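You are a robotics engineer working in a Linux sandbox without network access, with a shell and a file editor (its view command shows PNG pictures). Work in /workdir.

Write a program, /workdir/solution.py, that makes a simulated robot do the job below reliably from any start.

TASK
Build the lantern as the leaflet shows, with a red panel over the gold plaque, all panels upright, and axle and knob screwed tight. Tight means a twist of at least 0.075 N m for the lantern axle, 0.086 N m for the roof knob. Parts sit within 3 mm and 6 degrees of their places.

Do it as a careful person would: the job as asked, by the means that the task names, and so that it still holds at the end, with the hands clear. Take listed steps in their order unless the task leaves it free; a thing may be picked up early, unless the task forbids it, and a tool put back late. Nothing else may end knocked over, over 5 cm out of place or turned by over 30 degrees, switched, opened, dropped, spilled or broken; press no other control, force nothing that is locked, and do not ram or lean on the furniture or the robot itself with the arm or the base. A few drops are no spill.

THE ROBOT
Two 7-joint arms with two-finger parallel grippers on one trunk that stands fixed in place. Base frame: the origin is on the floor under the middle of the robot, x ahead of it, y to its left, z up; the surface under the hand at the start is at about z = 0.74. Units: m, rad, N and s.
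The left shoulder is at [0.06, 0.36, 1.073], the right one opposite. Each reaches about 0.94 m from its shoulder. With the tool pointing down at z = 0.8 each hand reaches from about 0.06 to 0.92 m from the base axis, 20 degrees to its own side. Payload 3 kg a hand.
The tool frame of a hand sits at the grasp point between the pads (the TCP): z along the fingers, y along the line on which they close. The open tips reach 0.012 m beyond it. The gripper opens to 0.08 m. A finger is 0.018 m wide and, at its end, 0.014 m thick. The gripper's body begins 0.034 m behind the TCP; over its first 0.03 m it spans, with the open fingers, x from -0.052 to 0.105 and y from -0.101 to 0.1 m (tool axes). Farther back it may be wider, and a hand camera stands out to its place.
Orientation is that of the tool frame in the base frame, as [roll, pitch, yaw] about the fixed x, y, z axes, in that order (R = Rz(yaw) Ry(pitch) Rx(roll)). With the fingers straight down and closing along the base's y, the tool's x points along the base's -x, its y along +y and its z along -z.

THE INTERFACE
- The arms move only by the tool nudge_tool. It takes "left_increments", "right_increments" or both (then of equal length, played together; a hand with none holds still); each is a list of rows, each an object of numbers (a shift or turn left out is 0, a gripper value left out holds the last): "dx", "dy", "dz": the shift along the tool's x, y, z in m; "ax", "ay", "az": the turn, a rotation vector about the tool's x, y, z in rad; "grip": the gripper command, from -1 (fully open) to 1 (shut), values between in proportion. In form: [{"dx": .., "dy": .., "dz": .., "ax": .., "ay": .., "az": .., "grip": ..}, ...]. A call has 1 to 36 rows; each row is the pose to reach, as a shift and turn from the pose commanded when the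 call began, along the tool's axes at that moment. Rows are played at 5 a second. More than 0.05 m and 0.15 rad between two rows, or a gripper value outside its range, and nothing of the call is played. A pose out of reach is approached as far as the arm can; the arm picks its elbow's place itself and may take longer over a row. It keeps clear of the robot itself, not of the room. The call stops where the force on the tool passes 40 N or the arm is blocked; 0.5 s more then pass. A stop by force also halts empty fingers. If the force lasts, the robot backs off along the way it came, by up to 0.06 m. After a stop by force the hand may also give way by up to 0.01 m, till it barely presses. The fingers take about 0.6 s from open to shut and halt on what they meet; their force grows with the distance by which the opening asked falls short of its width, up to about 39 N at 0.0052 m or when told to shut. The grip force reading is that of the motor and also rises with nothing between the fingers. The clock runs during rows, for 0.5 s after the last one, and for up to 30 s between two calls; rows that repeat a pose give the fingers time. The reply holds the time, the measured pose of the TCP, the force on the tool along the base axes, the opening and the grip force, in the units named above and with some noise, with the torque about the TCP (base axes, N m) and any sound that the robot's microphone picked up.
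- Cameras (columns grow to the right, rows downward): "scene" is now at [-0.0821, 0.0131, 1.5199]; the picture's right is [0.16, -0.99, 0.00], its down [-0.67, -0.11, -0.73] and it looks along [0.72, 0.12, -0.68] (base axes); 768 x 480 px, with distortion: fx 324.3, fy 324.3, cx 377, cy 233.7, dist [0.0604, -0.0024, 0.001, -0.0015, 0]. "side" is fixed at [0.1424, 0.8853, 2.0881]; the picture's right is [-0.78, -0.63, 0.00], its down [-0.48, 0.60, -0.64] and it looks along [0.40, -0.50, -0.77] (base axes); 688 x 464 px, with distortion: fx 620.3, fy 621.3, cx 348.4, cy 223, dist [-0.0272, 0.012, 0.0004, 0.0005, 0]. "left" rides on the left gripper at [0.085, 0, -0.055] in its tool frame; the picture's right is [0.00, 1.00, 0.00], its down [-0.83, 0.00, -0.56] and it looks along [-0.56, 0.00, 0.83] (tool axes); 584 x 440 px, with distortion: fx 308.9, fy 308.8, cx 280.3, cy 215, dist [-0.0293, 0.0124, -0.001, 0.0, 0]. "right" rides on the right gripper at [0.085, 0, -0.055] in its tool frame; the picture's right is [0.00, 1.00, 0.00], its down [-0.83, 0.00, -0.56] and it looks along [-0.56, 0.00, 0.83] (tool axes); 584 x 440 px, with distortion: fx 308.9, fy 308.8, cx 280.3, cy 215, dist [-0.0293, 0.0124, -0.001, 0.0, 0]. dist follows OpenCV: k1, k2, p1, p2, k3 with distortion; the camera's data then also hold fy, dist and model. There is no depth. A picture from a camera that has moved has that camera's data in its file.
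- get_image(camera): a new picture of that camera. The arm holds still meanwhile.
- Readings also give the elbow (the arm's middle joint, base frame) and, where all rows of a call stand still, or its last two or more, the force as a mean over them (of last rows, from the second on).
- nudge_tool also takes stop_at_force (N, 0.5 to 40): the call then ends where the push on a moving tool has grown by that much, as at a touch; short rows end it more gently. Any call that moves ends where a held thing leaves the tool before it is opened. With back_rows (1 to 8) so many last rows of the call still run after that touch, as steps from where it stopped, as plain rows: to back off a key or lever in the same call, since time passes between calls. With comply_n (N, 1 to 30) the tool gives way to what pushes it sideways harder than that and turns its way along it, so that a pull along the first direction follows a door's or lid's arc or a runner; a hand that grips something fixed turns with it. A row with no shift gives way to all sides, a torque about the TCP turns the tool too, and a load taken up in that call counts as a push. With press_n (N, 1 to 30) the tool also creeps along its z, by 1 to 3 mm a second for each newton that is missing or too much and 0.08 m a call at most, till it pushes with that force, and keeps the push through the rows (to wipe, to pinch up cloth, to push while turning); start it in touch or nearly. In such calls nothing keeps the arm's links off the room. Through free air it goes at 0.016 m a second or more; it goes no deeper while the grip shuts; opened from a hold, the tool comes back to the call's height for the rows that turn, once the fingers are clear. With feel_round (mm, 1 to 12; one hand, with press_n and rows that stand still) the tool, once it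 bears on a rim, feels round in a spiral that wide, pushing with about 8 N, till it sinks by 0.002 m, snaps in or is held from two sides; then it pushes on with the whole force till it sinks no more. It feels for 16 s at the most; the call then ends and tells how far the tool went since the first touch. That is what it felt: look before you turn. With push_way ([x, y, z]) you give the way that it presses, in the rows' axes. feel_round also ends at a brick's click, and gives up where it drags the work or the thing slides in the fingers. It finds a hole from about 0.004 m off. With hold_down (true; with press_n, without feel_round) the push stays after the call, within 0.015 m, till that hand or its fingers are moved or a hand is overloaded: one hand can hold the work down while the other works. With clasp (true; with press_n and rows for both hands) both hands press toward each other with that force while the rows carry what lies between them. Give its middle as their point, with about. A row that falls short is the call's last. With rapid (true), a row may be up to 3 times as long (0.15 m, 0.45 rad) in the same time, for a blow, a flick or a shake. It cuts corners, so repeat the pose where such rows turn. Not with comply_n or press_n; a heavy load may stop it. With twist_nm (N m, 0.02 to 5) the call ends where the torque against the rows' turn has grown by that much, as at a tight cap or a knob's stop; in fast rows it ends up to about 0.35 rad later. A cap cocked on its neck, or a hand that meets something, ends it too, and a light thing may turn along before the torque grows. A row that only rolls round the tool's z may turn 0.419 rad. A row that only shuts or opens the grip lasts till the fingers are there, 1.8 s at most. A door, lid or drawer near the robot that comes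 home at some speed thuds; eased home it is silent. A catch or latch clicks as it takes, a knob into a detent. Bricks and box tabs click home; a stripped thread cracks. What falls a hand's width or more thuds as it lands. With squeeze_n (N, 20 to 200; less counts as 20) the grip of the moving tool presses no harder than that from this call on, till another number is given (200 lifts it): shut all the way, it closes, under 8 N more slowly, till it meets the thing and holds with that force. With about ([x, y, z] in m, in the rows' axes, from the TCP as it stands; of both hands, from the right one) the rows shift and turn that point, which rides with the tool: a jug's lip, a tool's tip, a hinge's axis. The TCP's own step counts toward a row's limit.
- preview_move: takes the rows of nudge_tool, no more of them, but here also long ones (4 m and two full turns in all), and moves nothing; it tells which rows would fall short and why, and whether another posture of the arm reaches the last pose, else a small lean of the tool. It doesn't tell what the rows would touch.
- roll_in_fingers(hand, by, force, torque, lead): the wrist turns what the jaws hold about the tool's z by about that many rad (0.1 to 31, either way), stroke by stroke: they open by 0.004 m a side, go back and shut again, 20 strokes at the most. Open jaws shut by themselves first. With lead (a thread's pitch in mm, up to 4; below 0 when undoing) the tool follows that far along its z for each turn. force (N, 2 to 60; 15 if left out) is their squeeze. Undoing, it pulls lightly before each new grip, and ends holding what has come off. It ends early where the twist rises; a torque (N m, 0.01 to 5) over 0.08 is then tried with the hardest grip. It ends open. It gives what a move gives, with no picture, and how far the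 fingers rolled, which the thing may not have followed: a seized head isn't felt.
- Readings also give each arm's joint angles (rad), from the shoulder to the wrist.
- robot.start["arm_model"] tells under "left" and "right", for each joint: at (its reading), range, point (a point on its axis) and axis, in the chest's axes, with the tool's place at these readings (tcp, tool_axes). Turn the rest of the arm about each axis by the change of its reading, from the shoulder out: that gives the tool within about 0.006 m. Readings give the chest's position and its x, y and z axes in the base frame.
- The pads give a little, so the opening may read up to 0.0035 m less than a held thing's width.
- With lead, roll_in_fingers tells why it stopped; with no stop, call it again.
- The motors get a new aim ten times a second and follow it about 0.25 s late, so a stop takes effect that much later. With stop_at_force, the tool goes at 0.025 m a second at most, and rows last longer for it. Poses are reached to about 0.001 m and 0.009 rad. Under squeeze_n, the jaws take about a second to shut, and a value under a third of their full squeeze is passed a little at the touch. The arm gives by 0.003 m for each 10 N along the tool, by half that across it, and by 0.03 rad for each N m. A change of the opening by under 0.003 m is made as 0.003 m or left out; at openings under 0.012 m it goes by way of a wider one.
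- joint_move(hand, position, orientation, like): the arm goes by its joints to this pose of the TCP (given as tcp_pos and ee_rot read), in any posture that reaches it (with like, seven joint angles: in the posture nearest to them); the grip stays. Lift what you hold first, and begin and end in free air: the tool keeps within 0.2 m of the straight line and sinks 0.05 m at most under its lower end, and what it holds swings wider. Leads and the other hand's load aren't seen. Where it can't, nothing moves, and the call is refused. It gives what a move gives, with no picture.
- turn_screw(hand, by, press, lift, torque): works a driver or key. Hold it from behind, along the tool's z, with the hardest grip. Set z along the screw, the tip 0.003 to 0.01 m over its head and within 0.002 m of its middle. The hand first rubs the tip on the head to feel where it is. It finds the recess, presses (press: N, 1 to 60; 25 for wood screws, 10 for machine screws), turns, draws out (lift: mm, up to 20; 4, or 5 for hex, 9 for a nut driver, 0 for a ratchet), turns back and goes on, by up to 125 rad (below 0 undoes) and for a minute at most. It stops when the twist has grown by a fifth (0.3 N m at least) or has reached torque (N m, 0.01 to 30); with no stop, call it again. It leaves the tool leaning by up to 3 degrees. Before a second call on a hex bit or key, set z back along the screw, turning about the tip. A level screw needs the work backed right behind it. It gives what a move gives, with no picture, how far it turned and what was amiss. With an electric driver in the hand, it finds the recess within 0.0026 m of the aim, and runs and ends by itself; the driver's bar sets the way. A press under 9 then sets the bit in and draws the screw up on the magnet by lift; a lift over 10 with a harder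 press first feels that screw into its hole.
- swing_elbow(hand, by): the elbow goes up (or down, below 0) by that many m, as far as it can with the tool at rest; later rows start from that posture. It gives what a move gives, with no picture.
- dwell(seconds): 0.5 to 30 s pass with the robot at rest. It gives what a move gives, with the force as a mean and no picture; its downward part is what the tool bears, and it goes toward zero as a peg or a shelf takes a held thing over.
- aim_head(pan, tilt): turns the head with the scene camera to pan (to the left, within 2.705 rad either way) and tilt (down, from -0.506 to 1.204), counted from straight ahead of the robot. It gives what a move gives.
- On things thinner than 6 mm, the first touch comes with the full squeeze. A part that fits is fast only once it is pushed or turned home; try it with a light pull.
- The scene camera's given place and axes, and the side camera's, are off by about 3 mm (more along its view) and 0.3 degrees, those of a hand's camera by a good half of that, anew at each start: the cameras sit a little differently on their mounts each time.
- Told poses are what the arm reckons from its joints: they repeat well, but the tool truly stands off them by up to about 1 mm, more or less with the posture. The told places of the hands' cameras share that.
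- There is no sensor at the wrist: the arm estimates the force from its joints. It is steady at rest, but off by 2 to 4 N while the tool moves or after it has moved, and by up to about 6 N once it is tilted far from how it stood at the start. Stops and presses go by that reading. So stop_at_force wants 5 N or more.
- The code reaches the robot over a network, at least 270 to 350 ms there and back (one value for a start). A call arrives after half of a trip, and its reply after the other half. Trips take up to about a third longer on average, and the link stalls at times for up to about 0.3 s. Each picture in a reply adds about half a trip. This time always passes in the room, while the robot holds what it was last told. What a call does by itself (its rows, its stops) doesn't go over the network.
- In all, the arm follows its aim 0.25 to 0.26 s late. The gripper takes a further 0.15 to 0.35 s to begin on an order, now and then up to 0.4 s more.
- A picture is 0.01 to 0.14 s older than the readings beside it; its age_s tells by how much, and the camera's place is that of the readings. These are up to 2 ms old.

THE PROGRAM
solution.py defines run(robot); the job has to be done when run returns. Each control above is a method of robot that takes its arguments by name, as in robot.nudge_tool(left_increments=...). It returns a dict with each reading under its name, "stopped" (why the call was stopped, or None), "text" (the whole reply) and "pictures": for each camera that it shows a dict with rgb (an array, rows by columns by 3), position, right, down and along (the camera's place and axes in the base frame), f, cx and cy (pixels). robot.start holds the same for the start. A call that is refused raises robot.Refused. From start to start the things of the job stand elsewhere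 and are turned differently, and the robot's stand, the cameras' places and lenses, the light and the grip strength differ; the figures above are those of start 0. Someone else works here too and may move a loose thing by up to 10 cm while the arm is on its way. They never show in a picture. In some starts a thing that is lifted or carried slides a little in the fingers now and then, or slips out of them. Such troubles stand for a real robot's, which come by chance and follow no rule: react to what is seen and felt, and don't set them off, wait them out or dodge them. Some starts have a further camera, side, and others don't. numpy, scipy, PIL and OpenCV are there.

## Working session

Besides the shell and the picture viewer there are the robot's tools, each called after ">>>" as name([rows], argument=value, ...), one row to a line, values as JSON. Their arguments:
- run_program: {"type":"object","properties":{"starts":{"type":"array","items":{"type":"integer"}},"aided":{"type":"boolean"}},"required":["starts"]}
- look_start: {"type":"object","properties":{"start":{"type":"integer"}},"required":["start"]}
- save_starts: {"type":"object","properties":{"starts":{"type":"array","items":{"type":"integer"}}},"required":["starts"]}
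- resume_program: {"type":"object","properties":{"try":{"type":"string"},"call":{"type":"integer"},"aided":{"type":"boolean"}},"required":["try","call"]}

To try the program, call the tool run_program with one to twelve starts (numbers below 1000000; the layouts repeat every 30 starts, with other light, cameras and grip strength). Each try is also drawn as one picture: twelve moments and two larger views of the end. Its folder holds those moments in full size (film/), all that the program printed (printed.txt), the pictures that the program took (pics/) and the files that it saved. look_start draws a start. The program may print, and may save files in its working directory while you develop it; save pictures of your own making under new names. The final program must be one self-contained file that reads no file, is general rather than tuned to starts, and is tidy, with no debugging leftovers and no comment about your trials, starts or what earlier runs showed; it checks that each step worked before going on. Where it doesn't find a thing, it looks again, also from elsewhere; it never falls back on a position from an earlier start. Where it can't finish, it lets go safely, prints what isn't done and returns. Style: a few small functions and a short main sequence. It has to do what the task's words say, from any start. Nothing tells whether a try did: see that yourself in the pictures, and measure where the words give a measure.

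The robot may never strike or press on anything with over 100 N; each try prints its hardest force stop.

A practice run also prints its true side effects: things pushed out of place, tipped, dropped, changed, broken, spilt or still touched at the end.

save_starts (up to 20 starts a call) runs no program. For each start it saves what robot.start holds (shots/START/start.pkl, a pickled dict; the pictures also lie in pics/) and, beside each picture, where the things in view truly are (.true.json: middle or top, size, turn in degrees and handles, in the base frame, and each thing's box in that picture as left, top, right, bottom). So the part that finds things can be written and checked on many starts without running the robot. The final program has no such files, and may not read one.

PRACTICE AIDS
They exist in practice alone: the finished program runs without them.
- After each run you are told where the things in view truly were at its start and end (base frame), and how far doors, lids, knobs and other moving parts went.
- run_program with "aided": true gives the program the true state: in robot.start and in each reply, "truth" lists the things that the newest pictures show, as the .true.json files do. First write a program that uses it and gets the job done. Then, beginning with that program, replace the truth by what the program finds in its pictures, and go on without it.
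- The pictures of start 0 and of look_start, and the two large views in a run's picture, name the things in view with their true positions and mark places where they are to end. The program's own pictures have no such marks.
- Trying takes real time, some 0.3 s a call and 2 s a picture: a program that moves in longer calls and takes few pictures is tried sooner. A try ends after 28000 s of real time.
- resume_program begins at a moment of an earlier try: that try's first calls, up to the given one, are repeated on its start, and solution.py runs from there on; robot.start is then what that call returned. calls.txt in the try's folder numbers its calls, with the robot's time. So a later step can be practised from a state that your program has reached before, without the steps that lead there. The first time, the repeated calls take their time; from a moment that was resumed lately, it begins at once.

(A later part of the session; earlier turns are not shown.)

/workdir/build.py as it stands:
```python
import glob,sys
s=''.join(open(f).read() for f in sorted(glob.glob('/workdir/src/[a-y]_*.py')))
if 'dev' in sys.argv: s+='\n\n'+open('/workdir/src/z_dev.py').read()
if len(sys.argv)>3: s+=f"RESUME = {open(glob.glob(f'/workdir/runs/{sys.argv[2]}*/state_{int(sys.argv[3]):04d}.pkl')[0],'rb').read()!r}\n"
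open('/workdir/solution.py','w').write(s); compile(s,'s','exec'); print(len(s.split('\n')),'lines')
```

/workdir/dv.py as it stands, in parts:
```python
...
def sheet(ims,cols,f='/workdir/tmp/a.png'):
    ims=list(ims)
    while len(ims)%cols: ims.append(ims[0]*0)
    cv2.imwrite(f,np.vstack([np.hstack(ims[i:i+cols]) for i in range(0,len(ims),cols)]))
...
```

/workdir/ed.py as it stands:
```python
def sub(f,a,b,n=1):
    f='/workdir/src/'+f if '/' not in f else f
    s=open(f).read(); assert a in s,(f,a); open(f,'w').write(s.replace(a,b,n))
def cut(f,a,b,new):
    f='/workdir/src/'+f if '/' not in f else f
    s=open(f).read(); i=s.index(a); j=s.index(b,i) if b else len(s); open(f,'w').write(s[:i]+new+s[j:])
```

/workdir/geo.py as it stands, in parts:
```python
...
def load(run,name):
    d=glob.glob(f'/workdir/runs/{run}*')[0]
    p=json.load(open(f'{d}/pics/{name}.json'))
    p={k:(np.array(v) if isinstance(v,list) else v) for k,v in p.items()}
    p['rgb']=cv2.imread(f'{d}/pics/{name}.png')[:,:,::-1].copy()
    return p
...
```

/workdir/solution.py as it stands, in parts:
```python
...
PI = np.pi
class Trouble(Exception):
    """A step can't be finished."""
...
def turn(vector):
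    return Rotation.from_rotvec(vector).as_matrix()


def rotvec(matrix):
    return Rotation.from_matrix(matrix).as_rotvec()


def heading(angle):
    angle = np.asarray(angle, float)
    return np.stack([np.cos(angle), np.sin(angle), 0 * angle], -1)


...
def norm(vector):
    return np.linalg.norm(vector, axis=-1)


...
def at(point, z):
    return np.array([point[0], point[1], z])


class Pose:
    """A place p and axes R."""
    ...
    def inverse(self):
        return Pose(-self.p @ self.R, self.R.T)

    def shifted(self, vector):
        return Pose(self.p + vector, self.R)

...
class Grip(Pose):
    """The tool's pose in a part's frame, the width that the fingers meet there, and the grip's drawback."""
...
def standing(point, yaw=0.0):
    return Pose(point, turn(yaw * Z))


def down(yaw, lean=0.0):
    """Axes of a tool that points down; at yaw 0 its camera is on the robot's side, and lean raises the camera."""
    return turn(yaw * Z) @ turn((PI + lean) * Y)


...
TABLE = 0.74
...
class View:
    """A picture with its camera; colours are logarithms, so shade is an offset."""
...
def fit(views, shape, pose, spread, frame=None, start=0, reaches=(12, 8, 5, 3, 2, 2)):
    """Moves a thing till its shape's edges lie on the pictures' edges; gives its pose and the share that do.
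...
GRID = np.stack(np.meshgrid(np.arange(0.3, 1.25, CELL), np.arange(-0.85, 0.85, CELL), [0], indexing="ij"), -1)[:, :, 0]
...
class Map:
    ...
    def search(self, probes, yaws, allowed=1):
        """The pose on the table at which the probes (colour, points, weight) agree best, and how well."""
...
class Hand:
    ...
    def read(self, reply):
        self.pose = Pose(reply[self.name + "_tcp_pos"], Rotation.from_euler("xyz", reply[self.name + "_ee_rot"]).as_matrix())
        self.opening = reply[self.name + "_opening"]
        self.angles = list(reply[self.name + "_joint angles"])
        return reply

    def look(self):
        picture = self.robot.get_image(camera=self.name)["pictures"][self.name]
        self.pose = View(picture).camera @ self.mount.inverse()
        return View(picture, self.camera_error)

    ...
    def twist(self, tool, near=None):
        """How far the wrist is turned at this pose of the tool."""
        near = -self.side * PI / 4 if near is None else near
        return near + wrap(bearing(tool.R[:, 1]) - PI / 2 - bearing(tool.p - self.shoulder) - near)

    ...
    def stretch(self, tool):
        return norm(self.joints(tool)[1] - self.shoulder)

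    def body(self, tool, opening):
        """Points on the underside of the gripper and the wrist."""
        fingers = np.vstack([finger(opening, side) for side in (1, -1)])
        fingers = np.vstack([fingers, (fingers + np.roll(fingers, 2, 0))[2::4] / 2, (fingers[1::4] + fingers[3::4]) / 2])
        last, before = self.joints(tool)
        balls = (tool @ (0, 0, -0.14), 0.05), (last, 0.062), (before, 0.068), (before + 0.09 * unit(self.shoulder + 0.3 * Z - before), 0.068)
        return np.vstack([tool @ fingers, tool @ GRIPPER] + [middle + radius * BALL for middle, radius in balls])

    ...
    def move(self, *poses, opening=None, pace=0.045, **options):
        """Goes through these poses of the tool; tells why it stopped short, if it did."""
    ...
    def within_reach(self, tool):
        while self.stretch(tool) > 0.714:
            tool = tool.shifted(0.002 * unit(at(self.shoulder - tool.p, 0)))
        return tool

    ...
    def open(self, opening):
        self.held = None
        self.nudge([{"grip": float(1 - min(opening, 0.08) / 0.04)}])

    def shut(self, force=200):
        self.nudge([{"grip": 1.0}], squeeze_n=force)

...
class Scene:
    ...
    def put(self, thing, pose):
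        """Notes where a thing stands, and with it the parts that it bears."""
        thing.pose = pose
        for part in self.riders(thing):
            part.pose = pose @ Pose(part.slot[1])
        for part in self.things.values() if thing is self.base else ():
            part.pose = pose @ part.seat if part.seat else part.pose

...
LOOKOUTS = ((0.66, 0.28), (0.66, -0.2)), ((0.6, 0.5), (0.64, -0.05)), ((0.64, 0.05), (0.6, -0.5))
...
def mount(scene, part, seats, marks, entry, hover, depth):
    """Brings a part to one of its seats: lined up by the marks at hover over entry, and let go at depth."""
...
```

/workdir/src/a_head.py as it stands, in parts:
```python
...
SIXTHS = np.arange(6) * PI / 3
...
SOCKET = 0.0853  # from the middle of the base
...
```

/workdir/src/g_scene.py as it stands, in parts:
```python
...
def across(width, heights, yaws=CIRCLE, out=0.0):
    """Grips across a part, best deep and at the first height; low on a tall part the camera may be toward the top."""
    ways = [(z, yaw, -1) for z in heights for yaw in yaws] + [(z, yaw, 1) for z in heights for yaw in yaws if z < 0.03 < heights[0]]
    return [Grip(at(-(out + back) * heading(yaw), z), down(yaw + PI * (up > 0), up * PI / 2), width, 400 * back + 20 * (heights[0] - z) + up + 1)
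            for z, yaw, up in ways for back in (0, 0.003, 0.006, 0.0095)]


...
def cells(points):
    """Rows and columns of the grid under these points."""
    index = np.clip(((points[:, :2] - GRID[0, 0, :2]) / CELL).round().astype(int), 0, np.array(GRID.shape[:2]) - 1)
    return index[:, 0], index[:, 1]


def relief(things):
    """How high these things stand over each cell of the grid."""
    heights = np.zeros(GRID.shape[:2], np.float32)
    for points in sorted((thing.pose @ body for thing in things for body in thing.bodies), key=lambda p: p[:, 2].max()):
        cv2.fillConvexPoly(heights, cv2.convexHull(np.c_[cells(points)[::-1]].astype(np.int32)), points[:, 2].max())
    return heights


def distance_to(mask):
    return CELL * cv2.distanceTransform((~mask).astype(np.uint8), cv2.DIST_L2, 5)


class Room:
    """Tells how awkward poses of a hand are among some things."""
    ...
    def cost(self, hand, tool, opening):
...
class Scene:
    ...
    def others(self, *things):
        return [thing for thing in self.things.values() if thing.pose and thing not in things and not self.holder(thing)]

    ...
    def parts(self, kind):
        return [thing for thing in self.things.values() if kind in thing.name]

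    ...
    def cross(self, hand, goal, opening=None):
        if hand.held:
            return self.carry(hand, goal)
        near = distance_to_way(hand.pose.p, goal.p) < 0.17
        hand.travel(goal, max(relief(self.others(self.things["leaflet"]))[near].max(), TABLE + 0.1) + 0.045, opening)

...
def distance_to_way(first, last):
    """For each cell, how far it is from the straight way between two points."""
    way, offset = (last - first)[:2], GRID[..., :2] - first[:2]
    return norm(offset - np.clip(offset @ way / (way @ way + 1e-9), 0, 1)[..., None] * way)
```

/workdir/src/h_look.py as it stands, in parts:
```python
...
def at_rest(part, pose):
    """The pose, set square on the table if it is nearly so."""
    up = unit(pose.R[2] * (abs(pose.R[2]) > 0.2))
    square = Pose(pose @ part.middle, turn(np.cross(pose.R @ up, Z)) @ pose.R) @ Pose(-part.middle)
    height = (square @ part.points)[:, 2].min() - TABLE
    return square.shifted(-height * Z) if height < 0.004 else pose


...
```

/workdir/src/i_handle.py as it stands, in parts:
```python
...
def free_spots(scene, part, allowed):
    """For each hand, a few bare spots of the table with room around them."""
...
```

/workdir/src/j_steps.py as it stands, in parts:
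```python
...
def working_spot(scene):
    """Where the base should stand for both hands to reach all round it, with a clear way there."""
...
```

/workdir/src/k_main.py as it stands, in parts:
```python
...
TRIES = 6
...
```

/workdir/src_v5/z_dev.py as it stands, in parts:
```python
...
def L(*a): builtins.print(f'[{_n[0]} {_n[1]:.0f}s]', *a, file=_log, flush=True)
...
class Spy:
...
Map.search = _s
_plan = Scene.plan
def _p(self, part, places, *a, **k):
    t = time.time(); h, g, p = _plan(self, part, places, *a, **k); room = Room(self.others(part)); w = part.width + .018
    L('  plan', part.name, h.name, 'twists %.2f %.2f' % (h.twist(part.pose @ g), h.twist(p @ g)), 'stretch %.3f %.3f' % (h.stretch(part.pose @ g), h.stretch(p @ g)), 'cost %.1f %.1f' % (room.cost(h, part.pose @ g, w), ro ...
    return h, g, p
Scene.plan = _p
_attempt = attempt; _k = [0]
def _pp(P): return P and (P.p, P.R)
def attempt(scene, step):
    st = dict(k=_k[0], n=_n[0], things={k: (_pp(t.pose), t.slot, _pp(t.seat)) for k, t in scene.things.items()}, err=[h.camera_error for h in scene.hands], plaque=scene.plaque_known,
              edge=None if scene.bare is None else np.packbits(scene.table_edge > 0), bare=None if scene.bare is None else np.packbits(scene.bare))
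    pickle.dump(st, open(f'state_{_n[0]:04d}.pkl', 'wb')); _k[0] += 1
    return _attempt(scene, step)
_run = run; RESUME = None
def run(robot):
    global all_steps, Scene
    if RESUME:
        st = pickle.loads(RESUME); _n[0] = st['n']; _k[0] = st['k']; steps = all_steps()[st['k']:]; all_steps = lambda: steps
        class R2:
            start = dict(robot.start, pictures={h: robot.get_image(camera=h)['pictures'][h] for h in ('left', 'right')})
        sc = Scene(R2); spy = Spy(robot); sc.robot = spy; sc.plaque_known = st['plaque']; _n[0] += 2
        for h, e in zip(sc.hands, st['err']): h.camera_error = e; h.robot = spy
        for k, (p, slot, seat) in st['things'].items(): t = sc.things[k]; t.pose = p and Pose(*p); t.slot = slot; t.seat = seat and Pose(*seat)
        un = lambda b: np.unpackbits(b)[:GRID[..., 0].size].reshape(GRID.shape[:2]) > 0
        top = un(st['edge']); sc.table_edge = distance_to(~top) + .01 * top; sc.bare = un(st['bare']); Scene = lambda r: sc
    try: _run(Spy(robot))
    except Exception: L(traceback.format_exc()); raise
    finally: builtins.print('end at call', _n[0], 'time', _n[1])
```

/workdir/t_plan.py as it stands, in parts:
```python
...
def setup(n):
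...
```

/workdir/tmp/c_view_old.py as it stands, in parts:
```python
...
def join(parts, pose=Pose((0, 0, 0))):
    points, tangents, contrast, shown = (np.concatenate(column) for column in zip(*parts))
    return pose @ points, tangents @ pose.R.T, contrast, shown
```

View /workdir/tmp/a.png

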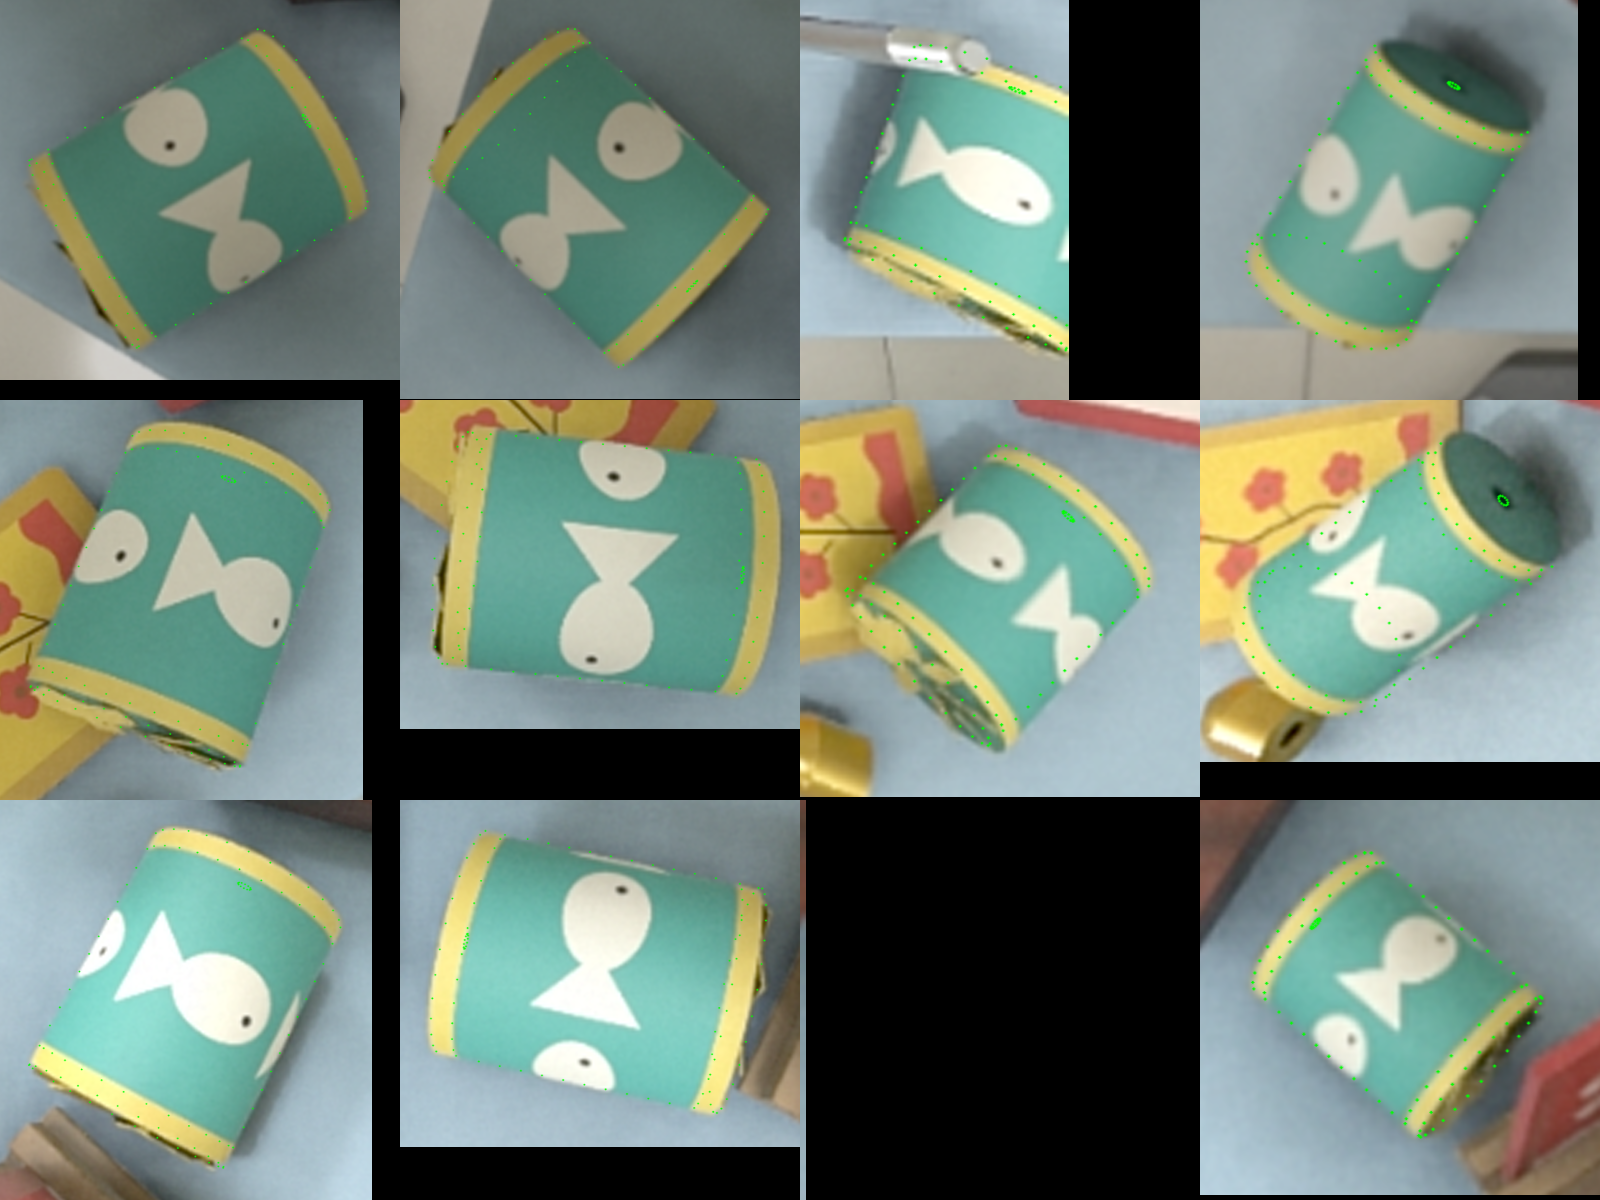

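```bash
cd /workdir && python - <<'E'
from ed import *
sub('g_scene.py','''    """Grips across a part, best deep and at the first height; low on a tall part the camera may be toward the top."""
    ways = [(z, yaw, -1) for z in heights for yaw in yaws] + [(z, yaw, 1) for z in heights for yaw in yaws if z < 0.03 < heights[0]]
    return [Grip(at(-(out + back) * heading(yaw), z), down(yaw + PI * (up > 0), up * PI / 2), width, 400 * back + 20 * (heights[0] - z) + up + 1)
            for z, yaw, up in ways for back in (0, 0.003, 0.006, 0.0095)]
''','''    """Grips across a part, best deep and at the first height; the camera is toward its foot or, in low grips, its top."""
    return [Grip(at(-(out + back) * heading(yaw), z), down(yaw + PI * up, PI * (up - 0.5)), width, 400 * back + 20 * (heights[0] - z) + 2 * up)
            for z in heights for up in {False, z < 0.03} for yaw in yaws for back in (0, 0.003, 0.006, 0.0095)]
''')
cut('z_dev.py','_plan = Scene.plan',None,'''_plan = Scene.plan
def _p(self, part, places, grips):
    t = time.time(); h, g, p = _plan(self, part, places, grips); room = Room(self.others(part)); w = g.opening
    L('  plan', part.name, h.name, g.p, g.width, 'twists %.2f %.2f' % (h.twist(part.pose @ g), h.twist(p @ g)), 'stretch %.3f %.3f' % (h.stretch(part.pose @ g), h.stretch(p @ g)), 'cost %.1f %.1f' % (room.cost(h, part.pose @ g, w), room.cost(h, p @ g, w)), 'lean %.2f' % np.arccos(-(part.pose @ g).R[2, 2].clip(-1, 1)), p.p, f'{time.time() - t:.1f}s')
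    return h, g, p
Scene.plan = _p
def _trace(name):
    f = globals()[name]
    def g(*a, **k):
        L('>', name, *[x.name for x in a if hasattr(x, 'name')]); r = f(*a, **k)
        if name == 'locate': L('  located', a[1].pose @ a[1].middle, a[1].pose.R[2].round(2), 'axis', a[1].pose.R[:, 2].round(2))
        if name in ('hunt', 'fit_any_way'): P = r if name == 'hunt' else r[0]; L('  ' + name, P @ a[2 if name == 'hunt' else 1].middle, P.R[:, 2].round(2), '' if name == 'hunt' else round(r[1], 2))
        return r
    globals()[name] = g
for _x in 'locate hunt fit_any_way hand_over draw_free recover lay_down survey take screw stand_up drag'.split(): _trace(_x)
_attempt = attempt; _k = [0]
def _pp(P): return P and (P.p, P.R)
def attempt(scene, kind, step):
    st = dict(k=_k[0], n=_n[0], things={k: (_pp(t.pose), t.slot, _pp(t.seat)) for k, t in scene.things.items()}, err=[h.camera_error for h in scene.hands], plaque=scene.plaque_known,
              more={k: (t.play, t.fallen) for k, t in scene.things.items()}, easy=[h.easy_posture for h in scene.hands],
              edge=None if scene.bare is None else np.packbits(scene.table_edge > 0), bare=None if scene.bare is None else np.packbits(scene.bare))
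    pickle.dump(st, open(f'state_{_n[0]:04d}.pkl', 'wb')); _k[0] += 1
    return _attempt(scene, kind, step)
DROPS = {}; ONLY = None; _dice = [None]
_follow = Hand.follow
def _f(self, way, goal, **o):
    key = self.held and next((k for k in DROPS if k in self.held.name and DROPS[k] > 0), None)
    if key and len(way) > 12 and sys._getframe(3).f_code.co_name != 'x' and _dice[0].random() < 0.8:
        DROPS[key] -= 1; i = int(len(way) * _dice[0].uniform(0.05, 0.9)); way = [self.within_reach(p) for p in way]
        self.move(self.pose.shifted(0.025 * Z), *way[:i + 1], **o); held, self.held = self.held, None
        builtins.print(f'[{_n[0]}] DROP', held.name, (self.pose @ self.hold).p.round(3)); L('DROP', held.name)
        self.move(*way[i + 1:i + 5], opening=self.opening + 0.012, **o); self.shut(); self.held = held
        raise Trouble('injected drop')
    return _follow(self, way, goal, **o)
Hand.follow = _f
_run = run; RESUME = None
def run(robot):
    global STEPS, Scene
    _dice[0] = np.random.default_rng(int(abs(robot.start['pictures']['scene']['f'] if 'scene' in robot.start['pictures'] else 1) * 1000))
    if RESUME:
        st = pickle.loads(RESUME); _n[0] = st['n']; _k[0] = st['k']; STEPS = STEPS[st['k']:]
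        class R2:
            start = dict(robot.start, pictures={h: robot.get_image(camera=h)['pictures'][h] for h in ('left', 'right')})
        sc = Scene(R2); spy = Spy(robot); sc.robot = spy; sc.plaque_known = st['plaque']; _n[0] += 2
        for h, e, a in zip(sc.hands, st['err'], st['easy']): h.camera_error = e; h.robot = spy; h.easy_posture = a
        for k, (p, slot, seat) in st['things'].items(): t = sc.things[k]; t.pose = p and Pose(*p); t.slot = slot; t.seat = seat and Pose(*seat); t.play, t.fallen = st['more'][k]
        un = lambda b: np.unpackbits(b)[:GRID[..., 0].size].reshape(GRID.shape[:2]) > 0
        top = un(st['edge']); sc.table_edge = distance_to(~top) + .01 * top; sc.bare = un(st['bare']); Scene = lambda r: sc
    if ONLY: STEPS = [s for s in STEPS if __import__('re').search(ONLY, s[0])]
    try: _run(Spy(robot))
    except Exception: L(traceback.format_exc()); raise
    finally: builtins.print('end at call', _n[0], 'time', _n[1])
''')
open('build.py','w').write('''# build.py [dev [RUN CALL] [NAME=VALUE ...]]
import glob,sys
s=''.join(open(f).read() for f in sorted(glob.glob('/workdir/src/[a-y]_*.py')))
a=[x for x in sys.argv if '=' not in x]
if 'dev' in a: s+='\\n\\n'+open('/workdir/src/z_dev.py').read()+''.join(x+'\\n' for x in sys.argv if '=' in x)
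if len(a)>3: s+=f"RESUME = {open(glob.glob(f'/workdir/runs/{a[2]}*/state_{int(a[3]):04d}.pkl')[0],'rb').read()!r}\\n"
open('/workdir/solution.py','w').write(s); compile(s,'s','exec'); print(len(s.split('\\n')),'lines')
''')
E
cat > t_mock.py <<'E'
# kinematic mock: catches python errors and counts rows.  t_mock.py DROP_RATE N...
import sys; RATE=float(sys.argv.pop(1))
src=open('t_plan.py').read().split("def P(")[0]; exec(src)
import inspect, builtins, collections
TRUE={}; STAT=collections.Counter()
def where(): return [f.function for f in inspect.stack()[3:9]]
class Mock:
    class Refused(Exception): pass
    def __init__(s,n):
        s.start=pickle.load(open(f'shots/{n}/start.pkl','rb')); s.r=dict(s.start); s.t=0; s.n=0; s.pics=0; s.dice=np.random.default_rng(n)
        s.mount={h:s.pose(h).inverse()@View(s.start['pictures'][h]).camera for h in('left','right')}
    def pose(s,h): return Pose(s.r[h+'_tcp_pos'],Rotation.from_euler('xyz',s.r[h+'_ee_rot']).as_matrix())
    def get_image(s,camera):
        p=dict(s.start['pictures'][camera]); s.pics+=1
        if camera in s.mount: c=s.pose(camera)@s.mount[camera]; p.update(position=c.p,right=c.R[:,0],down=c.R[:,1],along=c.R[:,2])
        return dict(s.r,pictures={camera:p})
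    def dwell(s,seconds): s.t+=seconds; return dict(s.r,stopped=None)
    def nudge_tool(s,**k):
        h='left' if 'left_increments' in k else 'right'; rows=k[h+'_increments']; P0=last=s.pose(h); assert 1<=len(rows)<=36; s.n+=1
        H=[x for x in SC.hands if x.name==h][0]; O=[x for x in SC.hands if x is not H][0]; w=H.side*H.angles[6]; dist=0; said=set(); st=inspect.stack(); fn=[f.function for f in st]
        hts=relief([t for t in SC.others(SC.busy) if t.name!='leaflet']); s.r['stopped']=None
        def say(k,*a):
            if k not in said: said.add(k); builtins.print('  ',k,h,*a,fn[3:9])
        for r in rows:
            P=P0@Pose([r.get(a,0) for a in('dx','dy','dz')],turn([r.get(a,0) for a in('ax','ay','az')]))
            assert norm(P.p-last.p)<=.05 and norm(rotvec(P.R@last.R.T))<=.15,(norm(P.p-last.p),norm(rotvec(P.R@last.R.T))); dist+=norm(P.p-last.p); last=P; w=H.twist(P,w)
            if abs(w+H.side*PI/4)>2.86: say('wrist out',round(w,2))
            if H.stretch(P)>.7194: say('stretched',P.p)
            if 'grip' in r: s.r[h+'_opening']=(1-r['grip'])*.04
            pts=H.body(P,s.r[h+'_opening'])
            if (pts[:,2]<hts[cells(pts)]-.002).any() and 'drag' not in fn: say('hits',P.p,[t.name for t in SC.others(SC.busy) if (pts[:,2]<relief([t])[cells(pts)]-.002).any()])
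            gap=norm(pts[:,None]-O.body(O.pose,O.opening)).min()
            if gap<.012: say('hands meet',P.p,round(gap,3))
            if H.held and 'carry' in fn and s.dice.random()<RATE/25*.3**STAT[H.held.name] and not (H.held.name in('roof','lamp')):
                part=H.held; STAT[part.name]+=1; STAT['drops']+=1; gapm=distance_to(relief(SC.others(part))>0)
                for _ in range(1000):
                    mid=at(P.p+s.dice.normal(0,.06,3),TABLE); R=turn(s.dice.uniform(0,7)*Z)@turn(PI/2*X)@turn((s.dice.uniform(0,7) if 'panel' not in part.name else 0)*Z)
                    T=at_rest(part,Pose(mid,R)@Pose(-part.middle)); c=cells(T@part.points)
                    if gapm[c].min()>0 and SC.table_edge[c].min()>0: break
                TRUE[part.name]=T; s.r[h+'_opening']=0; s.r['stopped']='the held thing left the tool'; builtins.print('  drop',part.name,mid.round(2)); break
        s.t+=.9+(dist/.025 if 'stop_at_force' in k else len(rows)/5)
        if st[3].function=='take' and st[2].function=='shut': s.r[h+'_opening']=st[3].frame.f_locals['grip'].width
        s.r[h+'_tcp_pos']=P.p; s.r[h+'_ee_rot']=Rotation.from_matrix(P.R).as_euler('xyz'); s.r[h+'_joint angles']=[0]*6+[w*H.side]
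        if st[3].function=='drag' and 'stop_at_force' in k: s.r['stopped']='changed by'; s.r[h+'_tcp_pos']=P.p+.012*Z; STAT['drags']+=1
        return dict(s.r)
    def roll_in_fingers(s,**k): s.t+=k['by']*4; return dict(s.r,**{'fingers rolled':k['by']})
def best_fit(views,shape,pose,*a,**k):
    fit(views,shape,pose,*a,reaches=(2,)); return pose,.8
def fit_knob(views,knob,middle): return (Pose(at(knob.pose.p,TABLE+.0122),knob.pose.R) if knob.pose.R[2,2]<.7 else standing(at(middle,TABLE))),.8
def fit_any_way(views,part,poses,flips=0): return poses[0],.8
def hunt(views,clues,part,places):
    if part.name in TRUE: part.pose=TRUE.pop(part.name)
    return part.pose
def survey(scene,all_round=False):
    for hand,spot in sorted(zip(scene.hands,LOOKOUTS[0]),key=lambda m:abs(m[0].pose.p[1])-abs(m[1][1])): scene.cross(hand,hand.within_reach(Pose((*spot,1.12),down(0,.35))),None if hand.held else .08)
    return [h.look() for h in scene.hands]
STEPS=[(a,b,survey if 'finding' in a else c) for a,b,c in STEPS]
_S=Scene
def print(*a):
    if a[0]!='done:' and 'left the tool' not in str(a[-1]): builtins.print(*[str(x)[:100] for x in a])
for n in map(int,sys.argv[1:]):
    Scene=_S; SC=setup(n); m=Mock(n); SC.robot=m; STAT.clear()
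    for h in SC.hands: h.robot=m
    Scene=lambda r:SC
    t=time.time(); run(m); print(n,'calls',m.n,'pics',m.pics,'sim time',round(m.t),'cpu',round(time.time()-t),'drops',STAT['drops'],'drags',STAT['drags'])
E
cat t_search.py; python t_mock.py 0 0 1 2>&1 | tail -30
```

```text
exec(open('dv.py').read())
def fingers(tool,o):
    return [tool@np.array([(a*x,s*(o/2+y),z) for a in(1,-1) for x,y,z in((.01,-.001,.013),(.01,.015,.013),(.012,-.001,-.04),(.012,.03,-.04))]) for s in(1,-1)]
def views_survey(s):
    run=f'007_start{s}'; vs=[V(run,n) for n in('002_left','003_right','004_scene')]
    return [v.without(*fingers(v.tool,.08)) for v in vs[:2]]+vs[2:]
def views_start(s):
    st=pickle.load(open(f'shots/{s}/start.pkl','rb'))['pictures']; out=[]
    for n,p in st.items():
        v=View(p); v.rgb=p['rgb']
        out.append(v.without(*fingers(v.camera@MOUNT.inverse(),.08)) if n in('left','right') else v)
    return out
def test(s,vs):
    t=time.time(); M=Map(vs); T=truth(s); line=f'{s:2d}'; found={}
    tr={'base':T('base')[0]['centre'],'roof':T('lantern roof')[0]['centre'],'lamp':(T('lamp') or [{'centre':None}])[0]['centre'],'drum':(T('drum') or [{'centre':None}])[0]['centre'],'comb':np.mean([t['centre'] for t in T('silk')],0)}
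    y=np.radians(T('post')[0]['yaw']); tr['block']=np.mean([t['centre'] for t in T('post')],0)-.0325*heading(y+PI/2)
    allowed=np.ones(GRID.shape[:2])
    for n,(pr,yaws) in LOOKS.items():
        P,sc=M.search(pr,yaws,allowed); found[n]=P
        loc=P.inverse()@GRID; ext=dict(block=(.056,.134),comb=(.1,.069),leaflet=(.03,.21)).get(n)
        allowed*=~((abs(loc[...,:2])<np.array(ext)+.005).all(-1) if ext else norm(loc[...,:2])<dict(base=.105,roof=.1).get(n,.035))
        line+=f' {n} {sc:.2f}'+(f' e{norm((P.p-tr[n])[:2])*1e3:3.0f}' if tr.get(n) is not None else f' {P.p[0]:.2f},{P.p[1]:.2f}')
        if n=='block': line+=f' {np.degrees(wrap(P.yaw-y)):.0f}d'
        if n=='comb': line+=f' {np.degrees(wrap(P.yaw-np.radians(T("silk")[0]["yaw"]))):.0f}d'
    print(line,f'{time.time()-t:.0f}s'); return M,found
if __name__=='__main__':
    ims=[]
    for s in range(30,36):
        M,found=test(s,views_survey(s))
        if s in(30,33):
            pal=dict(table=(200,170,140),white=(255,255,255),wood=(60,80,150),dark=(30,30,70),red=(0,0,255),tan=(100,170,210),gold=(0,230,255),teal=(120,160,0))
            ims.append(np.hstack([cv2.resize(sum(c[k][...,None]*np.array(pal[k]) for k in pal).astype(np.uint8)[::(-1 if i<2 else 1),::(-1 if i<2 else 1)],(584,440)) for i,c in enumerate(M.classes)]))
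    cv2.imwrite('tmp/a.png',np.vstack(ims))
0 calls 208 pics 100 sim time 768 cpu 28 drops 0 drags 1
1 calls 223 pics 104 sim time 813 cpu 31 drops 0 drags 1
```

```bash
cd /workdir && (timeout 560 python t_mock.py 0.15 2 3 4 5 > tmp/m1.txt 2>&1 & timeout 560 python t_mock.py 0.15 6 7 8 9 > tmp/m2.txt 2>&1; wait); cat tmp/m1.txt tmp/m2.txt | cut -c1-200
```

```text
/workdir/src/f_hand.py:96: UserWarning: Gimbal lock detected. Setting third angle to zero since it is not possible to uniquely determine all angles.
  stopped = self.nudge(rows, **options)
/workdir/src/f_hand.py:139: UserWarning: Gimbal lock detected. Setting third angle to zero since it is not possible to uniquely determine all angles.
  self.nudge([{"grip": float(1 - min(opening, 0.08) / 0.04)}])
  drop red panel 2 [ 0.75 -0.18  0.74]
2 calls 241 pics 110 sim time 867 cpu 34 drops 1 drags 1
  drop drum [ 0.52 -0.17  0.74]
  drop post 3 [0.77 0.12 0.74]
  drop post 1 [0.64 0.17 0.74]
  drop post 5 [0.54 0.19 0.74]
  drop post 4 [0.69 0.34 0.74]
3 calls 345 pics 153 sim time 1185 cpu 51 drops 5 drags 2
  drop post 5 [0.51 0.16 0.74]
  drop post 6 [ 0.81 -0.01  0.74]
  drop red panel 2 [ 0.69 -0.28  0.74]
  drop knob [0.56 0.54 0.74]
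trouble: no hand gets at the knob
trouble: no hand gets at the knob
trouble: no hand gets at the knob
trouble: no hand gets at the knob
trouble: no hand gets at the knob
Stopped: no success in 6 tries. Not done: knob
4 calls 337 pics 151 sim time 1053 cpu 50 drops 4 drags 1
  drop drum [0.77 0.59 0.74]
  drop knob [ 0.49 -0.09  0.74]
  drop axle [0.59 0.23 0.74]
   hands meet right [0.6    0.08   1.1095] 0.003 ['follow', 'travel', 'cross', 'travel', 'hand_over', 'take_for']
   hands meet right [0.6    0.08   1.1095] 0.003 ['follow', 'travel', 'cross', 'travel', 'take', 'hand_over']
   hands meet right [0.6    0.08   1.0925] 0.007 ['take', 'hand_over', 'take_for', 'mount', 'thread_on', 'attempt']
   hands meet right [0.6    0.08   1.0495] 0.008 ['take', 'hand_over', 'take_for', 'mount', 'thread_on', 'attempt']
   hands meet left [0.6    0.08   1.0095] 0.008 ['hand_over', 'take_for', 'mount', 'thread_on', 'attempt', 'run']
   hands meet left [0.6    0.12   1.0095] 0.004 ['hand_over', 'take_for', 'mount', 'thread_on', 'attempt', 'run']
  drop red panel 1 [0.73 0.05 0.74]
trouble: no hand gets at the knob
trouble: no hand gets at the knob
trouble: no hand gets at the knob
trouble: no hand gets at the knob
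trouble: no hand gets at the knob
trouble: no hand gets at the knob
Stopped: no success in 6 tries. Not done: knob
5 calls 353 pics 155 sim time 1108 cpu 53 drops 4 drags 2
/workdir/src/f_hand.py:96: UserWarning: Gimbal lock detected. Setting third angle to zero since it is not possible to uniquely determine all angles.
  stopped = self.nudge(rows, **options)
/workdir/src/f_hand.py:139: UserWarning: Gimbal lock detected. Setting third angle to zero since it is not possible to uniquely determine all angles.
  self.nudge([{"grip": float(1 - min(opening, 0.08) / 0.04)}])
  drop yellow panel 2 [ 0.6  -0.36  0.74]
6 calls 251 pics 117 sim time 872 cpu 34 drops 1 drags 1
  drop knob [ 0.54 -0.59  0.74]
  drop yellow panel 3 [ 0.52 -0.17  0.74]
trouble: no hand gets at the knob
trouble: no hand gets at the knob
trouble: no hand gets at the knob
trouble: no hand gets at the knob
trouble: no hand gets at the knob
trouble: no hand gets at the knob
Stopped: no success in 6 tries. Not done: knob
7 calls 305 pics 139 sim time 924 cpu 43 drops 2 drags 1
  drop post 3 [ 0.57 -0.12  0.74]
  drop yellow panel 1 [ 0.57 -0.4   0.74]
  drop yellow panel 2 [ 0.65 -0.19  0.74]
trouble: no hand gets at the yellow panel 2
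trouble: no hand gets at the yellow panel 2
trouble: no hand gets at the yellow panel 2
trouble: no hand gets at the yellow panel 2
trouble: no hand gets at the yellow panel 2
Stopped: no success in 6 tries. Not done: yellow panel on side 4, yellow panel on side 6, roof, knob
8 calls 419 pics 180 sim time 1383 cpu 77 drops 3 drags 18
  drop post 6 [0.71 0.04 0.74]
  drop red panel 2 [ 0.85 -0.32  0.74]
   stretched right [ 0.8283 -0.3139  0.916 ] ['follow', 'travel', 'cross', 'travel', 'look_over', 'locate']
   stretched right [ 0.8366 -0.3101  0.916 ] ['follow', 'travel', 'cross', 'travel', 'look_over', 'locate']
   stretched right [ 0.8315 -0.3123  0.916 ] ['follow', 'travel', 'cross', 'travel', 'look_over', 'locate']
trouble: no hand gets at the red panel 2
   stretched right [ 0.8283 -0.3139  0.916 ] ['follow', 'travel', 'cross', 'travel', 'look_over', 'locate']
   stretched right [ 0.8366 -0.3101  0.916 ] ['follow', 'travel', 'cross', 'travel', 'look_over', 'locate']
   stretched right [ 0.8315 -0.3123  0.916 ] ['follow', 'travel', 'cross', 'travel', 'look_over', 'locate']
trouble: no hand gets at the red panel 2
   stretched right [ 0.8283 -0.3139  0.916 ] ['follow', 'travel', 'cross', 'travel', 'look_over', 'locate']
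   stretched right [ 0.8366 -0.3101  0.916 ] ['follow', 'travel', 'cross', 'travel', 'look_over', 'locate']
   stretched right [ 0.8315 -0.3123  0.916 ] ['follow', 'travel', 'cross', 'travel', 'look_over', 'locate']
trouble: no hand gets at the red panel 2
   stretched right [ 0.8283 -0.3139  0.916 ] ['follow', 'travel', 'cross', 'travel', 'look_over', 'locate']
   stretched right [ 0.8366 -0.3101  0.916 ] ['follow', 'travel', 'cross', 'travel', 'look_over', 'locate']
   stretched right [ 0.8315 -0.3123  0.916 ] ['follow', 'travel', 'cross', 'travel', 'look_over', 'locate']
trouble: no hand gets at the red panel 2
   stretched right [ 0.8283 -0.3139  0.916 ] ['follow', 'travel', 'cross', 'travel', 'look_over', 'locate']
   stretched right [ 0.8366 -0.3101  0.916 ] ['follow', 'travel', 'cross', 'travel', 'look_over', 'locate']
   stretched right [ 0.8315 -0.3123  0.916 ] ['follow', 'travel', 'cross', 'travel', 'look_over', 'locate']
trouble: no hand gets at the red panel 2
Stopped: no success in 6 tries. Not done: red panel on side 3, red panel on side 5, yellow panel on side 2, yellow panel on side 4, yellow pan
9 calls 244 pics 104 sim time 796 cpu 38 drops 2 drags 1
```

```bash
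cd /workdir && cat > t8.py <<'E'
# t8.py KIND N...: one forced drop in the step of this kind, with the earlier parts seated
import sys,warnings; warnings.simplefilter('ignore'); KIND=sys.argv[1]; NS=list(map(int,sys.argv[2:])); sys.argv=[0,'0']
exec(open('t_mock.py').read())
def forward(sc,k):
    th=sc.things; here=sc.base.pose.p; goal=working_spot(sc); off=distance_to_way(here,goal)
    for p in map(th.get,('drum','lamp','knob')):
        if off[cells(p.pose.p[None])]<(.22 if p.name=='knob' else .155): p.pose=standing(free_spots(sc,p,off>(.24 if p.name=='knob' else .19))[0])
    th['knob'].pose=standing(at(th['knob'].pose.p,TABLE)); sc.put(sc.base,Pose(goal,sc.base.pose.R))
    for name,kind,step in STEPS[:k]:
        if not kind: continue
        p=sorted([p for p in sc.parts(kind) if not p.seat],key=lambda p:p.pose.p[0])[0]; kw=getattr(step,'keywords',{})
        if kind=='post': p.seat=standing(at(SOCKET*heading(SIXTHS[kw['socket']]),.01),SIXTHS[kw['socket']])
        elif 'side' in kw: a=SIXTHS[kw['side']]+PI/6; p.seat=standing(at(SOCKET*.866*heading(a),.023),a+PI/2)
        else: p.seat=standing((0,0,dict(axle=.022,lamp=.024,drum=.064,roof=.1395)[kind]))
        p.slot=None; p.pose=sc.base.pose@p.seat
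def pic(sc,part):
    im=np.dstack([(sc.table_edge>0)*90+sc.bare*60]*3).astype(np.uint8); h=relief(sc.others(part)); im[h>0]=np.c_[(h[h>0]-.74)*1200,255-(h[h>0]-.74)*1200,0*h[h>0]+80].clip(0,255)
    im[relief([part])>0]=(0,0,255); im[cells(part.pose.p[None])]=255; return cv2.resize(im[20:200,30:-30][::-1,::-1].copy(),None,fx=1.5,fy=1.5,interpolation=0)
ims=[]; bad=0; drags=0; _print=print
for n in NS:
    Scene=_S; SC=setup(n%30); m=Mock(n%30); m.dice=np.random.default_rng(n); SC.robot=m; STAT.clear(); RATE=4; TRIES=2
    for h in SC.hands: h.robot=m
    ks=[i for i,s in enumerate(STEPS) if s[1] and re.match(KIND,s[1])]; k=ks[m.dice.integers(len(ks))]; forward(SC,k)
    class Once(collections.Counter):
        def __missing__(s,k): return 0 if k in('drops','drags') or not s['drops'] else 99
    STAT=Once(); import io,contextlib; buf=io.StringIO(); ok=True
    _w=Mock.nudge_tool
    def w(s,**k):
        global RATE
        if STAT['drops']: RATE=0
        return _w(s,**k)
    m.nudge_tool=w.__get__(m)
    with contextlib.redirect_stdout(buf):
        try: attempt(SC,*STEPS[k][1:])
        except Trouble: ok=False
    out=[l for l in buf.getvalue().split('\n') if l and not l.startswith('  drop')]; drags+=STAT['drags']
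    if not ok or out:
        builtins.print(n,STEPS[k][0],'ok' if ok else 'FAIL','drags',STAT['drags'],(SC.busy.pose@SC.busy.middle).round(2),*[o[:130] for o in out[:2]])
    if not ok: bad+=1; ims.append(cv2.putText(pic(SC,SC.busy),str(n),(3,18),0,.6,(255,255,255),2))
builtins.print(KIND,'fails',bad,'of',len(NS),'drags',drags)
if ims: sheet(ims,3,f'tmp/f_{KIND[:3]}.png')
E
(timeout 560 python t8.py knob $(seq 0 29) > tmp/m1.txt 2>&1 & timeout 560 python t8.py 'red|yellow' $(seq 0 39) > tmp/m2.txt 2>&1; wait); cat tmp/m1.txt tmp/m2.txt | cut -c1-300
```

```text
0 knob FAIL drags 0 [0.81 0.31 0.76] trouble: the fingers missed the knob trouble: the fingers missed the knob
1 knob FAIL drags 0 [0.72 0.44 0.76] trouble: the fingers missed the knob trouble: the fingers missed the knob
2 knob FAIL drags 0 [0.7  0.27 0.76] trouble: the fingers missed the knob trouble: the fingers missed the knob
3 knob FAIL drags 0 [0.67 0.59 0.76] trouble: the fingers missed the knob trouble: the fingers missed the knob
4 knob FAIL drags 0 [0.58 0.54 0.76] trouble: the fingers missed the knob trouble: the fingers missed the knob
5 knob FAIL drags 0 [0.71 0.4  0.76] trouble: the fingers missed the knob trouble: the fingers missed the knob
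6 knob FAIL drags 0 [0.74 0.3  0.76] trouble: the fingers missed the knob trouble: the fingers missed the knob
7 knob FAIL drags 0 [0.68 0.54 0.76] trouble: the fingers missed the knob trouble: the fingers missed the knob
8 knob FAIL drags 0 [0.72 0.47 0.76] trouble: the fingers missed the knob trouble: the fingers missed the knob
9 knob FAIL drags 0 [0.67 0.21 0.76] trouble: the fingers missed the knob trouble: the fingers missed the knob
10 knob FAIL drags 0 [0.48 0.33 0.76] trouble: the fingers missed the knob trouble: the fingers missed the knob
11 knob FAIL drags 0 [ 0.58 -0.25  0.76] trouble: the fingers missed the knob trouble: the fingers missed the knob
12 knob FAIL drags 0 [0.69 0.55 0.76] trouble: the fingers missed the knob trouble: the fingers missed the knob
13 knob FAIL drags 0 [0.58 0.59 0.76] trouble: the fingers missed the knob trouble: the fingers missed the knob
14 knob FAIL drags 0 [0.67 0.61 0.76] trouble: the fingers missed the knob trouble: the fingers missed the knob
15 knob FAIL drags 0 [ 0.62 -0.34  0.76] trouble: the fingers missed the knob trouble: the fingers missed the knob
16 knob FAIL drags 0 [ 0.58 -0.23  0.76] trouble: the fingers missed the knob trouble: the fingers missed the knob
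17 knob FAIL drags 0 [0.71 0.45 0.76] trouble: the fingers missed the knob trouble: the fingers missed the knob
18 knob FAIL drags 0 [0.54 0.21 0.76] trouble: the fingers missed the knob trouble: the fingers missed the knob
19 knob FAIL drags 0 [0.59 0.35 0.76] trouble: the fingers missed the knob trouble: the fingers missed the knob
20 knob FAIL drags 0 [0.58 0.44 0.76] trouble: the fingers missed the knob trouble: the fingers missed the knob
21 knob FAIL drags 0 [0.72 0.51 0.76] trouble: the fingers missed the knob trouble: the fingers missed the knob
22 knob FAIL drags 0 [0.78 0.43 0.76] trouble: the fingers missed the knob trouble: the fingers missed the knob
23 knob FAIL drags 0 [0.72 0.41 0.76] trouble: the fingers missed the knob trouble: the fingers missed the knob
24 knob FAIL drags 0 [0.56 0.5  0.76] trouble: the fingers missed the knob trouble: the fingers missed the knob
25 knob FAIL drags 0 [0.49 0.38 0.76] trouble: the fingers missed the knob trouble: the fingers missed the knob
26 knob FAIL drags 0 [0.72 0.44 0.76] trouble: the fingers missed the knob trouble: the fingers missed the knob
27 knob FAIL drags 0 [0.49 0.37 0.76] trouble: the fingers missed the knob trouble: the fingers missed the knob
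28 knob FAIL drags 0 [0.72 0.45 0.76] trouble: the fingers missed the knob trouble: the fingers missed the knob
29 knob FAIL drags 0 [0.66 0.59 0.76] trouble: the fingers missed the knob trouble: the fingers missed the knob
knob fails 30 of 30 drags 0
0 yellow panel on side 6 FAIL drags 0 [ 0.75 -0.26  0.81] trouble: the fingers missed the yellow panel 3 trouble: the fingers missed the yellow panel 3
1 red panel on side 5 FAIL drags 0 [ 0.73 -0.32  0.81] trouble: the fingers missed the red panel 3 trouble: the fingers missed the red panel 3
2 yellow panel on side 6 FAIL drags 0 [ 0.7  -0.42  0.81] trouble: the fingers missed the yellow panel 3 trouble: the fingers missed the yellow panel 3
3 yellow panel on side 4 FAIL drags 0 [ 0.73 -0.27  0.81] trouble: the fingers missed the yellow panel 2 trouble: the fingers missed the yellow panel 2
4 yellow panel on side 4 FAIL drags 0 [ 0.56 -0.34  0.81] trouble: the fingers missed the yellow panel 2 trouble: the fingers missed the yellow panel 2
5 yellow panel on side 4 FAIL drags 0 [ 0.63 -0.16  0.81] trouble: the fingers missed the yellow panel 2 trouble: the fingers missed the yellow panel 2
6 red panel on side 5 FAIL drags 0 [ 0.83 -0.28  0.81] trouble: the fingers missed the red panel 3    stretched right [ 0.8146 -0.2747  0.941 ] ['move', 'follow', 'travel', 'cross', 'travel', 'look_over']
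7 yellow panel on side 6 FAIL drags 0 [ 0.66 -0.39  0.81] trouble: the fingers missed the yellow panel 3 trouble: the fingers missed the yellow panel 3
8 yellow panel on side 4 FAIL drags 0 [ 0.71 -0.39  0.81] trouble: the fingers missed the yellow panel 2 trouble: the fingers missed the yellow panel 2
9 red panel on side 5 FAIL drags 0 [ 0.75 -0.31  0.81] trouble: the fingers missed the red panel 3 trouble: the fingers missed the red panel 3
10 yellow panel on side 4 FAIL drags 0 [ 0.75 -0.28  0.81] trouble: the fingers missed the yellow panel 2 trouble: the fingers missed the yellow panel 2
11 red panel on side 1 FAIL drags 0 [ 0.67 -0.3   0.81] trouble: the fingers missed the red panel 1 trouble: the fingers missed the red panel 1
12 yellow panel on side 2 FAIL drags 0 [ 0.7  -0.4   0.81] trouble: the fingers missed the yellow panel 1 trouble: the fingers missed the yellow panel 1
13 yellow panel on side 6 FAIL drags 0 [ 0.69 -0.31  0.81] trouble: the fingers missed the yellow panel 3 trouble: the fingers missed the yellow panel 3
14 red panel on side 1 FAIL drags 0 [ 0.61 -0.23  0.81] trouble: the fingers missed the red panel 1 trouble: the fingers missed the red panel 1
15 yellow panel on side 6 FAIL drags 0 [ 0.65 -0.27  0.81] trouble: the fingers missed the yellow panel 3 trouble: the fingers missed the yellow panel 3
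16 yellow panel on side 2 FAIL drags 0 [ 0.66 -0.3   0.81] trouble: the fingers missed the yellow panel 1 trouble: the fingers missed the yellow panel 1
17 yellow panel on side 4 FAIL drags 0 [ 0.57 -0.46  0.81] trouble: the fingers missed the yellow panel 2 trouble: the fingers missed the yellow panel 2
18 yellow panel on side 6 FAIL drags 0 [ 0.85 -0.27  0.81] trouble: the fingers missed the yellow panel 3    stretched right [ 0.8191 -0.2674  0.9406] ['move', 'follow', 'travel', 'cross', 'travel', 'look_over']
19 yellow panel on side 2 FAIL drags 0 [ 0.75 -0.31  0.81] trouble: the fingers missed the yellow panel 1 trouble: the fingers missed the yellow panel 1
20 yellow panel on side 6 FAIL drags 0 [ 0.67 -0.44  0.81] trouble: the fingers missed the yellow panel 3 trouble: the fingers missed the yellow panel 3
21 red panel on side 3 FAIL drags 0 [ 0.59 -0.22  0.81] trouble: the fingers missed the red panel 2 trouble: the fingers missed the red panel 2
22 yellow panel on side 4 FAIL drags 0 [ 0.72 -0.32  0.81] trouble: the fingers missed the yellow panel 2 trouble: the fingers missed the yellow panel 2
23 red panel on side 1 FAIL drags 0 [ 0.64 -0.2   0.81] trouble: the fingers missed the red panel 1 trouble: the fingers missed the red panel 1
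24 red panel on side 5 FAIL drags 0 [ 0.67 -0.25  0.81] trouble: the fingers missed the red panel 3 trouble: the fingers missed the red panel 3
25 yellow panel on side 2 FAIL drags 0 [ 0.51 -0.32  0.81] trouble: the fingers missed the yellow panel 1 trouble: the fingers missed the yellow panel 1
26 yellow panel on side 6 FAIL drags 0 [ 0.66 -0.45  0.81] trouble: the fingers missed the yellow panel 3 trouble: the fingers missed the yellow panel 3
27 red panel on side 1 FAIL drags 0 [ 0.65 -0.11  0.81] trouble: the fingers missed the red panel 1 trouble: the fingers missed the red panel 1
28 yellow panel on side 2 FAIL drags 0 [ 0.65 -0.32  0.81] trouble: the fingers missed the yellow panel 1 trouble: the fingers missed the yellow panel 1
29 yellow panel on side 6 FAIL drags 0 [ 0.78 -0.24  0.81] trouble: the fingers missed the yellow panel 3 trouble: the fingers missed the yellow panel 3
30 red panel on side 1 FAIL drags 0 [ 0.67 -0.14  0.81] trouble: the fingers missed the red panel 1 trouble: the fingers missed the red panel 1
31 yellow panel on side 2 FAIL drags 0 [ 0.65 -0.44  0.81] trouble: the fingers missed the yellow panel 1 trouble: the fingers missed the yellow panel 1
32 yellow panel on side 6 FAIL drags 0 [ 0.7  -0.42  0.81] trouble: the fingers missed the yellow panel 3 trouble: the fingers missed the yellow panel 3
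33 yellow panel on side 6 FAIL drags 0 [ 0.78 -0.27  0.81] trouble: the fingers missed the yellow panel 3 trouble: the fingers missed the yellow panel 3
34 red panel on side 1 FAIL drags 0 [ 0.5  -0.23  0.81] trouble: the fingers missed the red panel 1 trouble: the fingers missed the red panel 1
35 red panel on side 1 FAIL drags 0 [ 0.57 -0.06  0.81] trouble: the fingers missed the red panel 1 trouble: the fingers missed the red panel 1
36 red panel on side 5 FAIL drags 0 [ 0.83 -0.28  0.81] trouble: the fingers missed the red panel 3    stretched right [ 0.8146 -0.2747  0.941 ] ['move', 'follow', 'travel', 'cross', 'travel', 'look_over']
37 red panel on side 1 FAIL drags 0 [ 0.57 -0.26  0.81] trouble: the fingers missed the red panel 1 trouble: the fingers missed the red panel 1
38 red panel on side 3 FAIL drags 0 [ 0.65 -0.3   0.81] trouble: the fingers missed the red panel 2 trouble: the fingers missed the red panel 2
39 yellow panel on side 6 FAIL drags 0 [ 0.75 -0.42  0.81] trouble: the fingers missed the yellow panel 3 trouble: the fingers missed the yellow panel 3
red|yellow fails 40 of 40 drags 0
```

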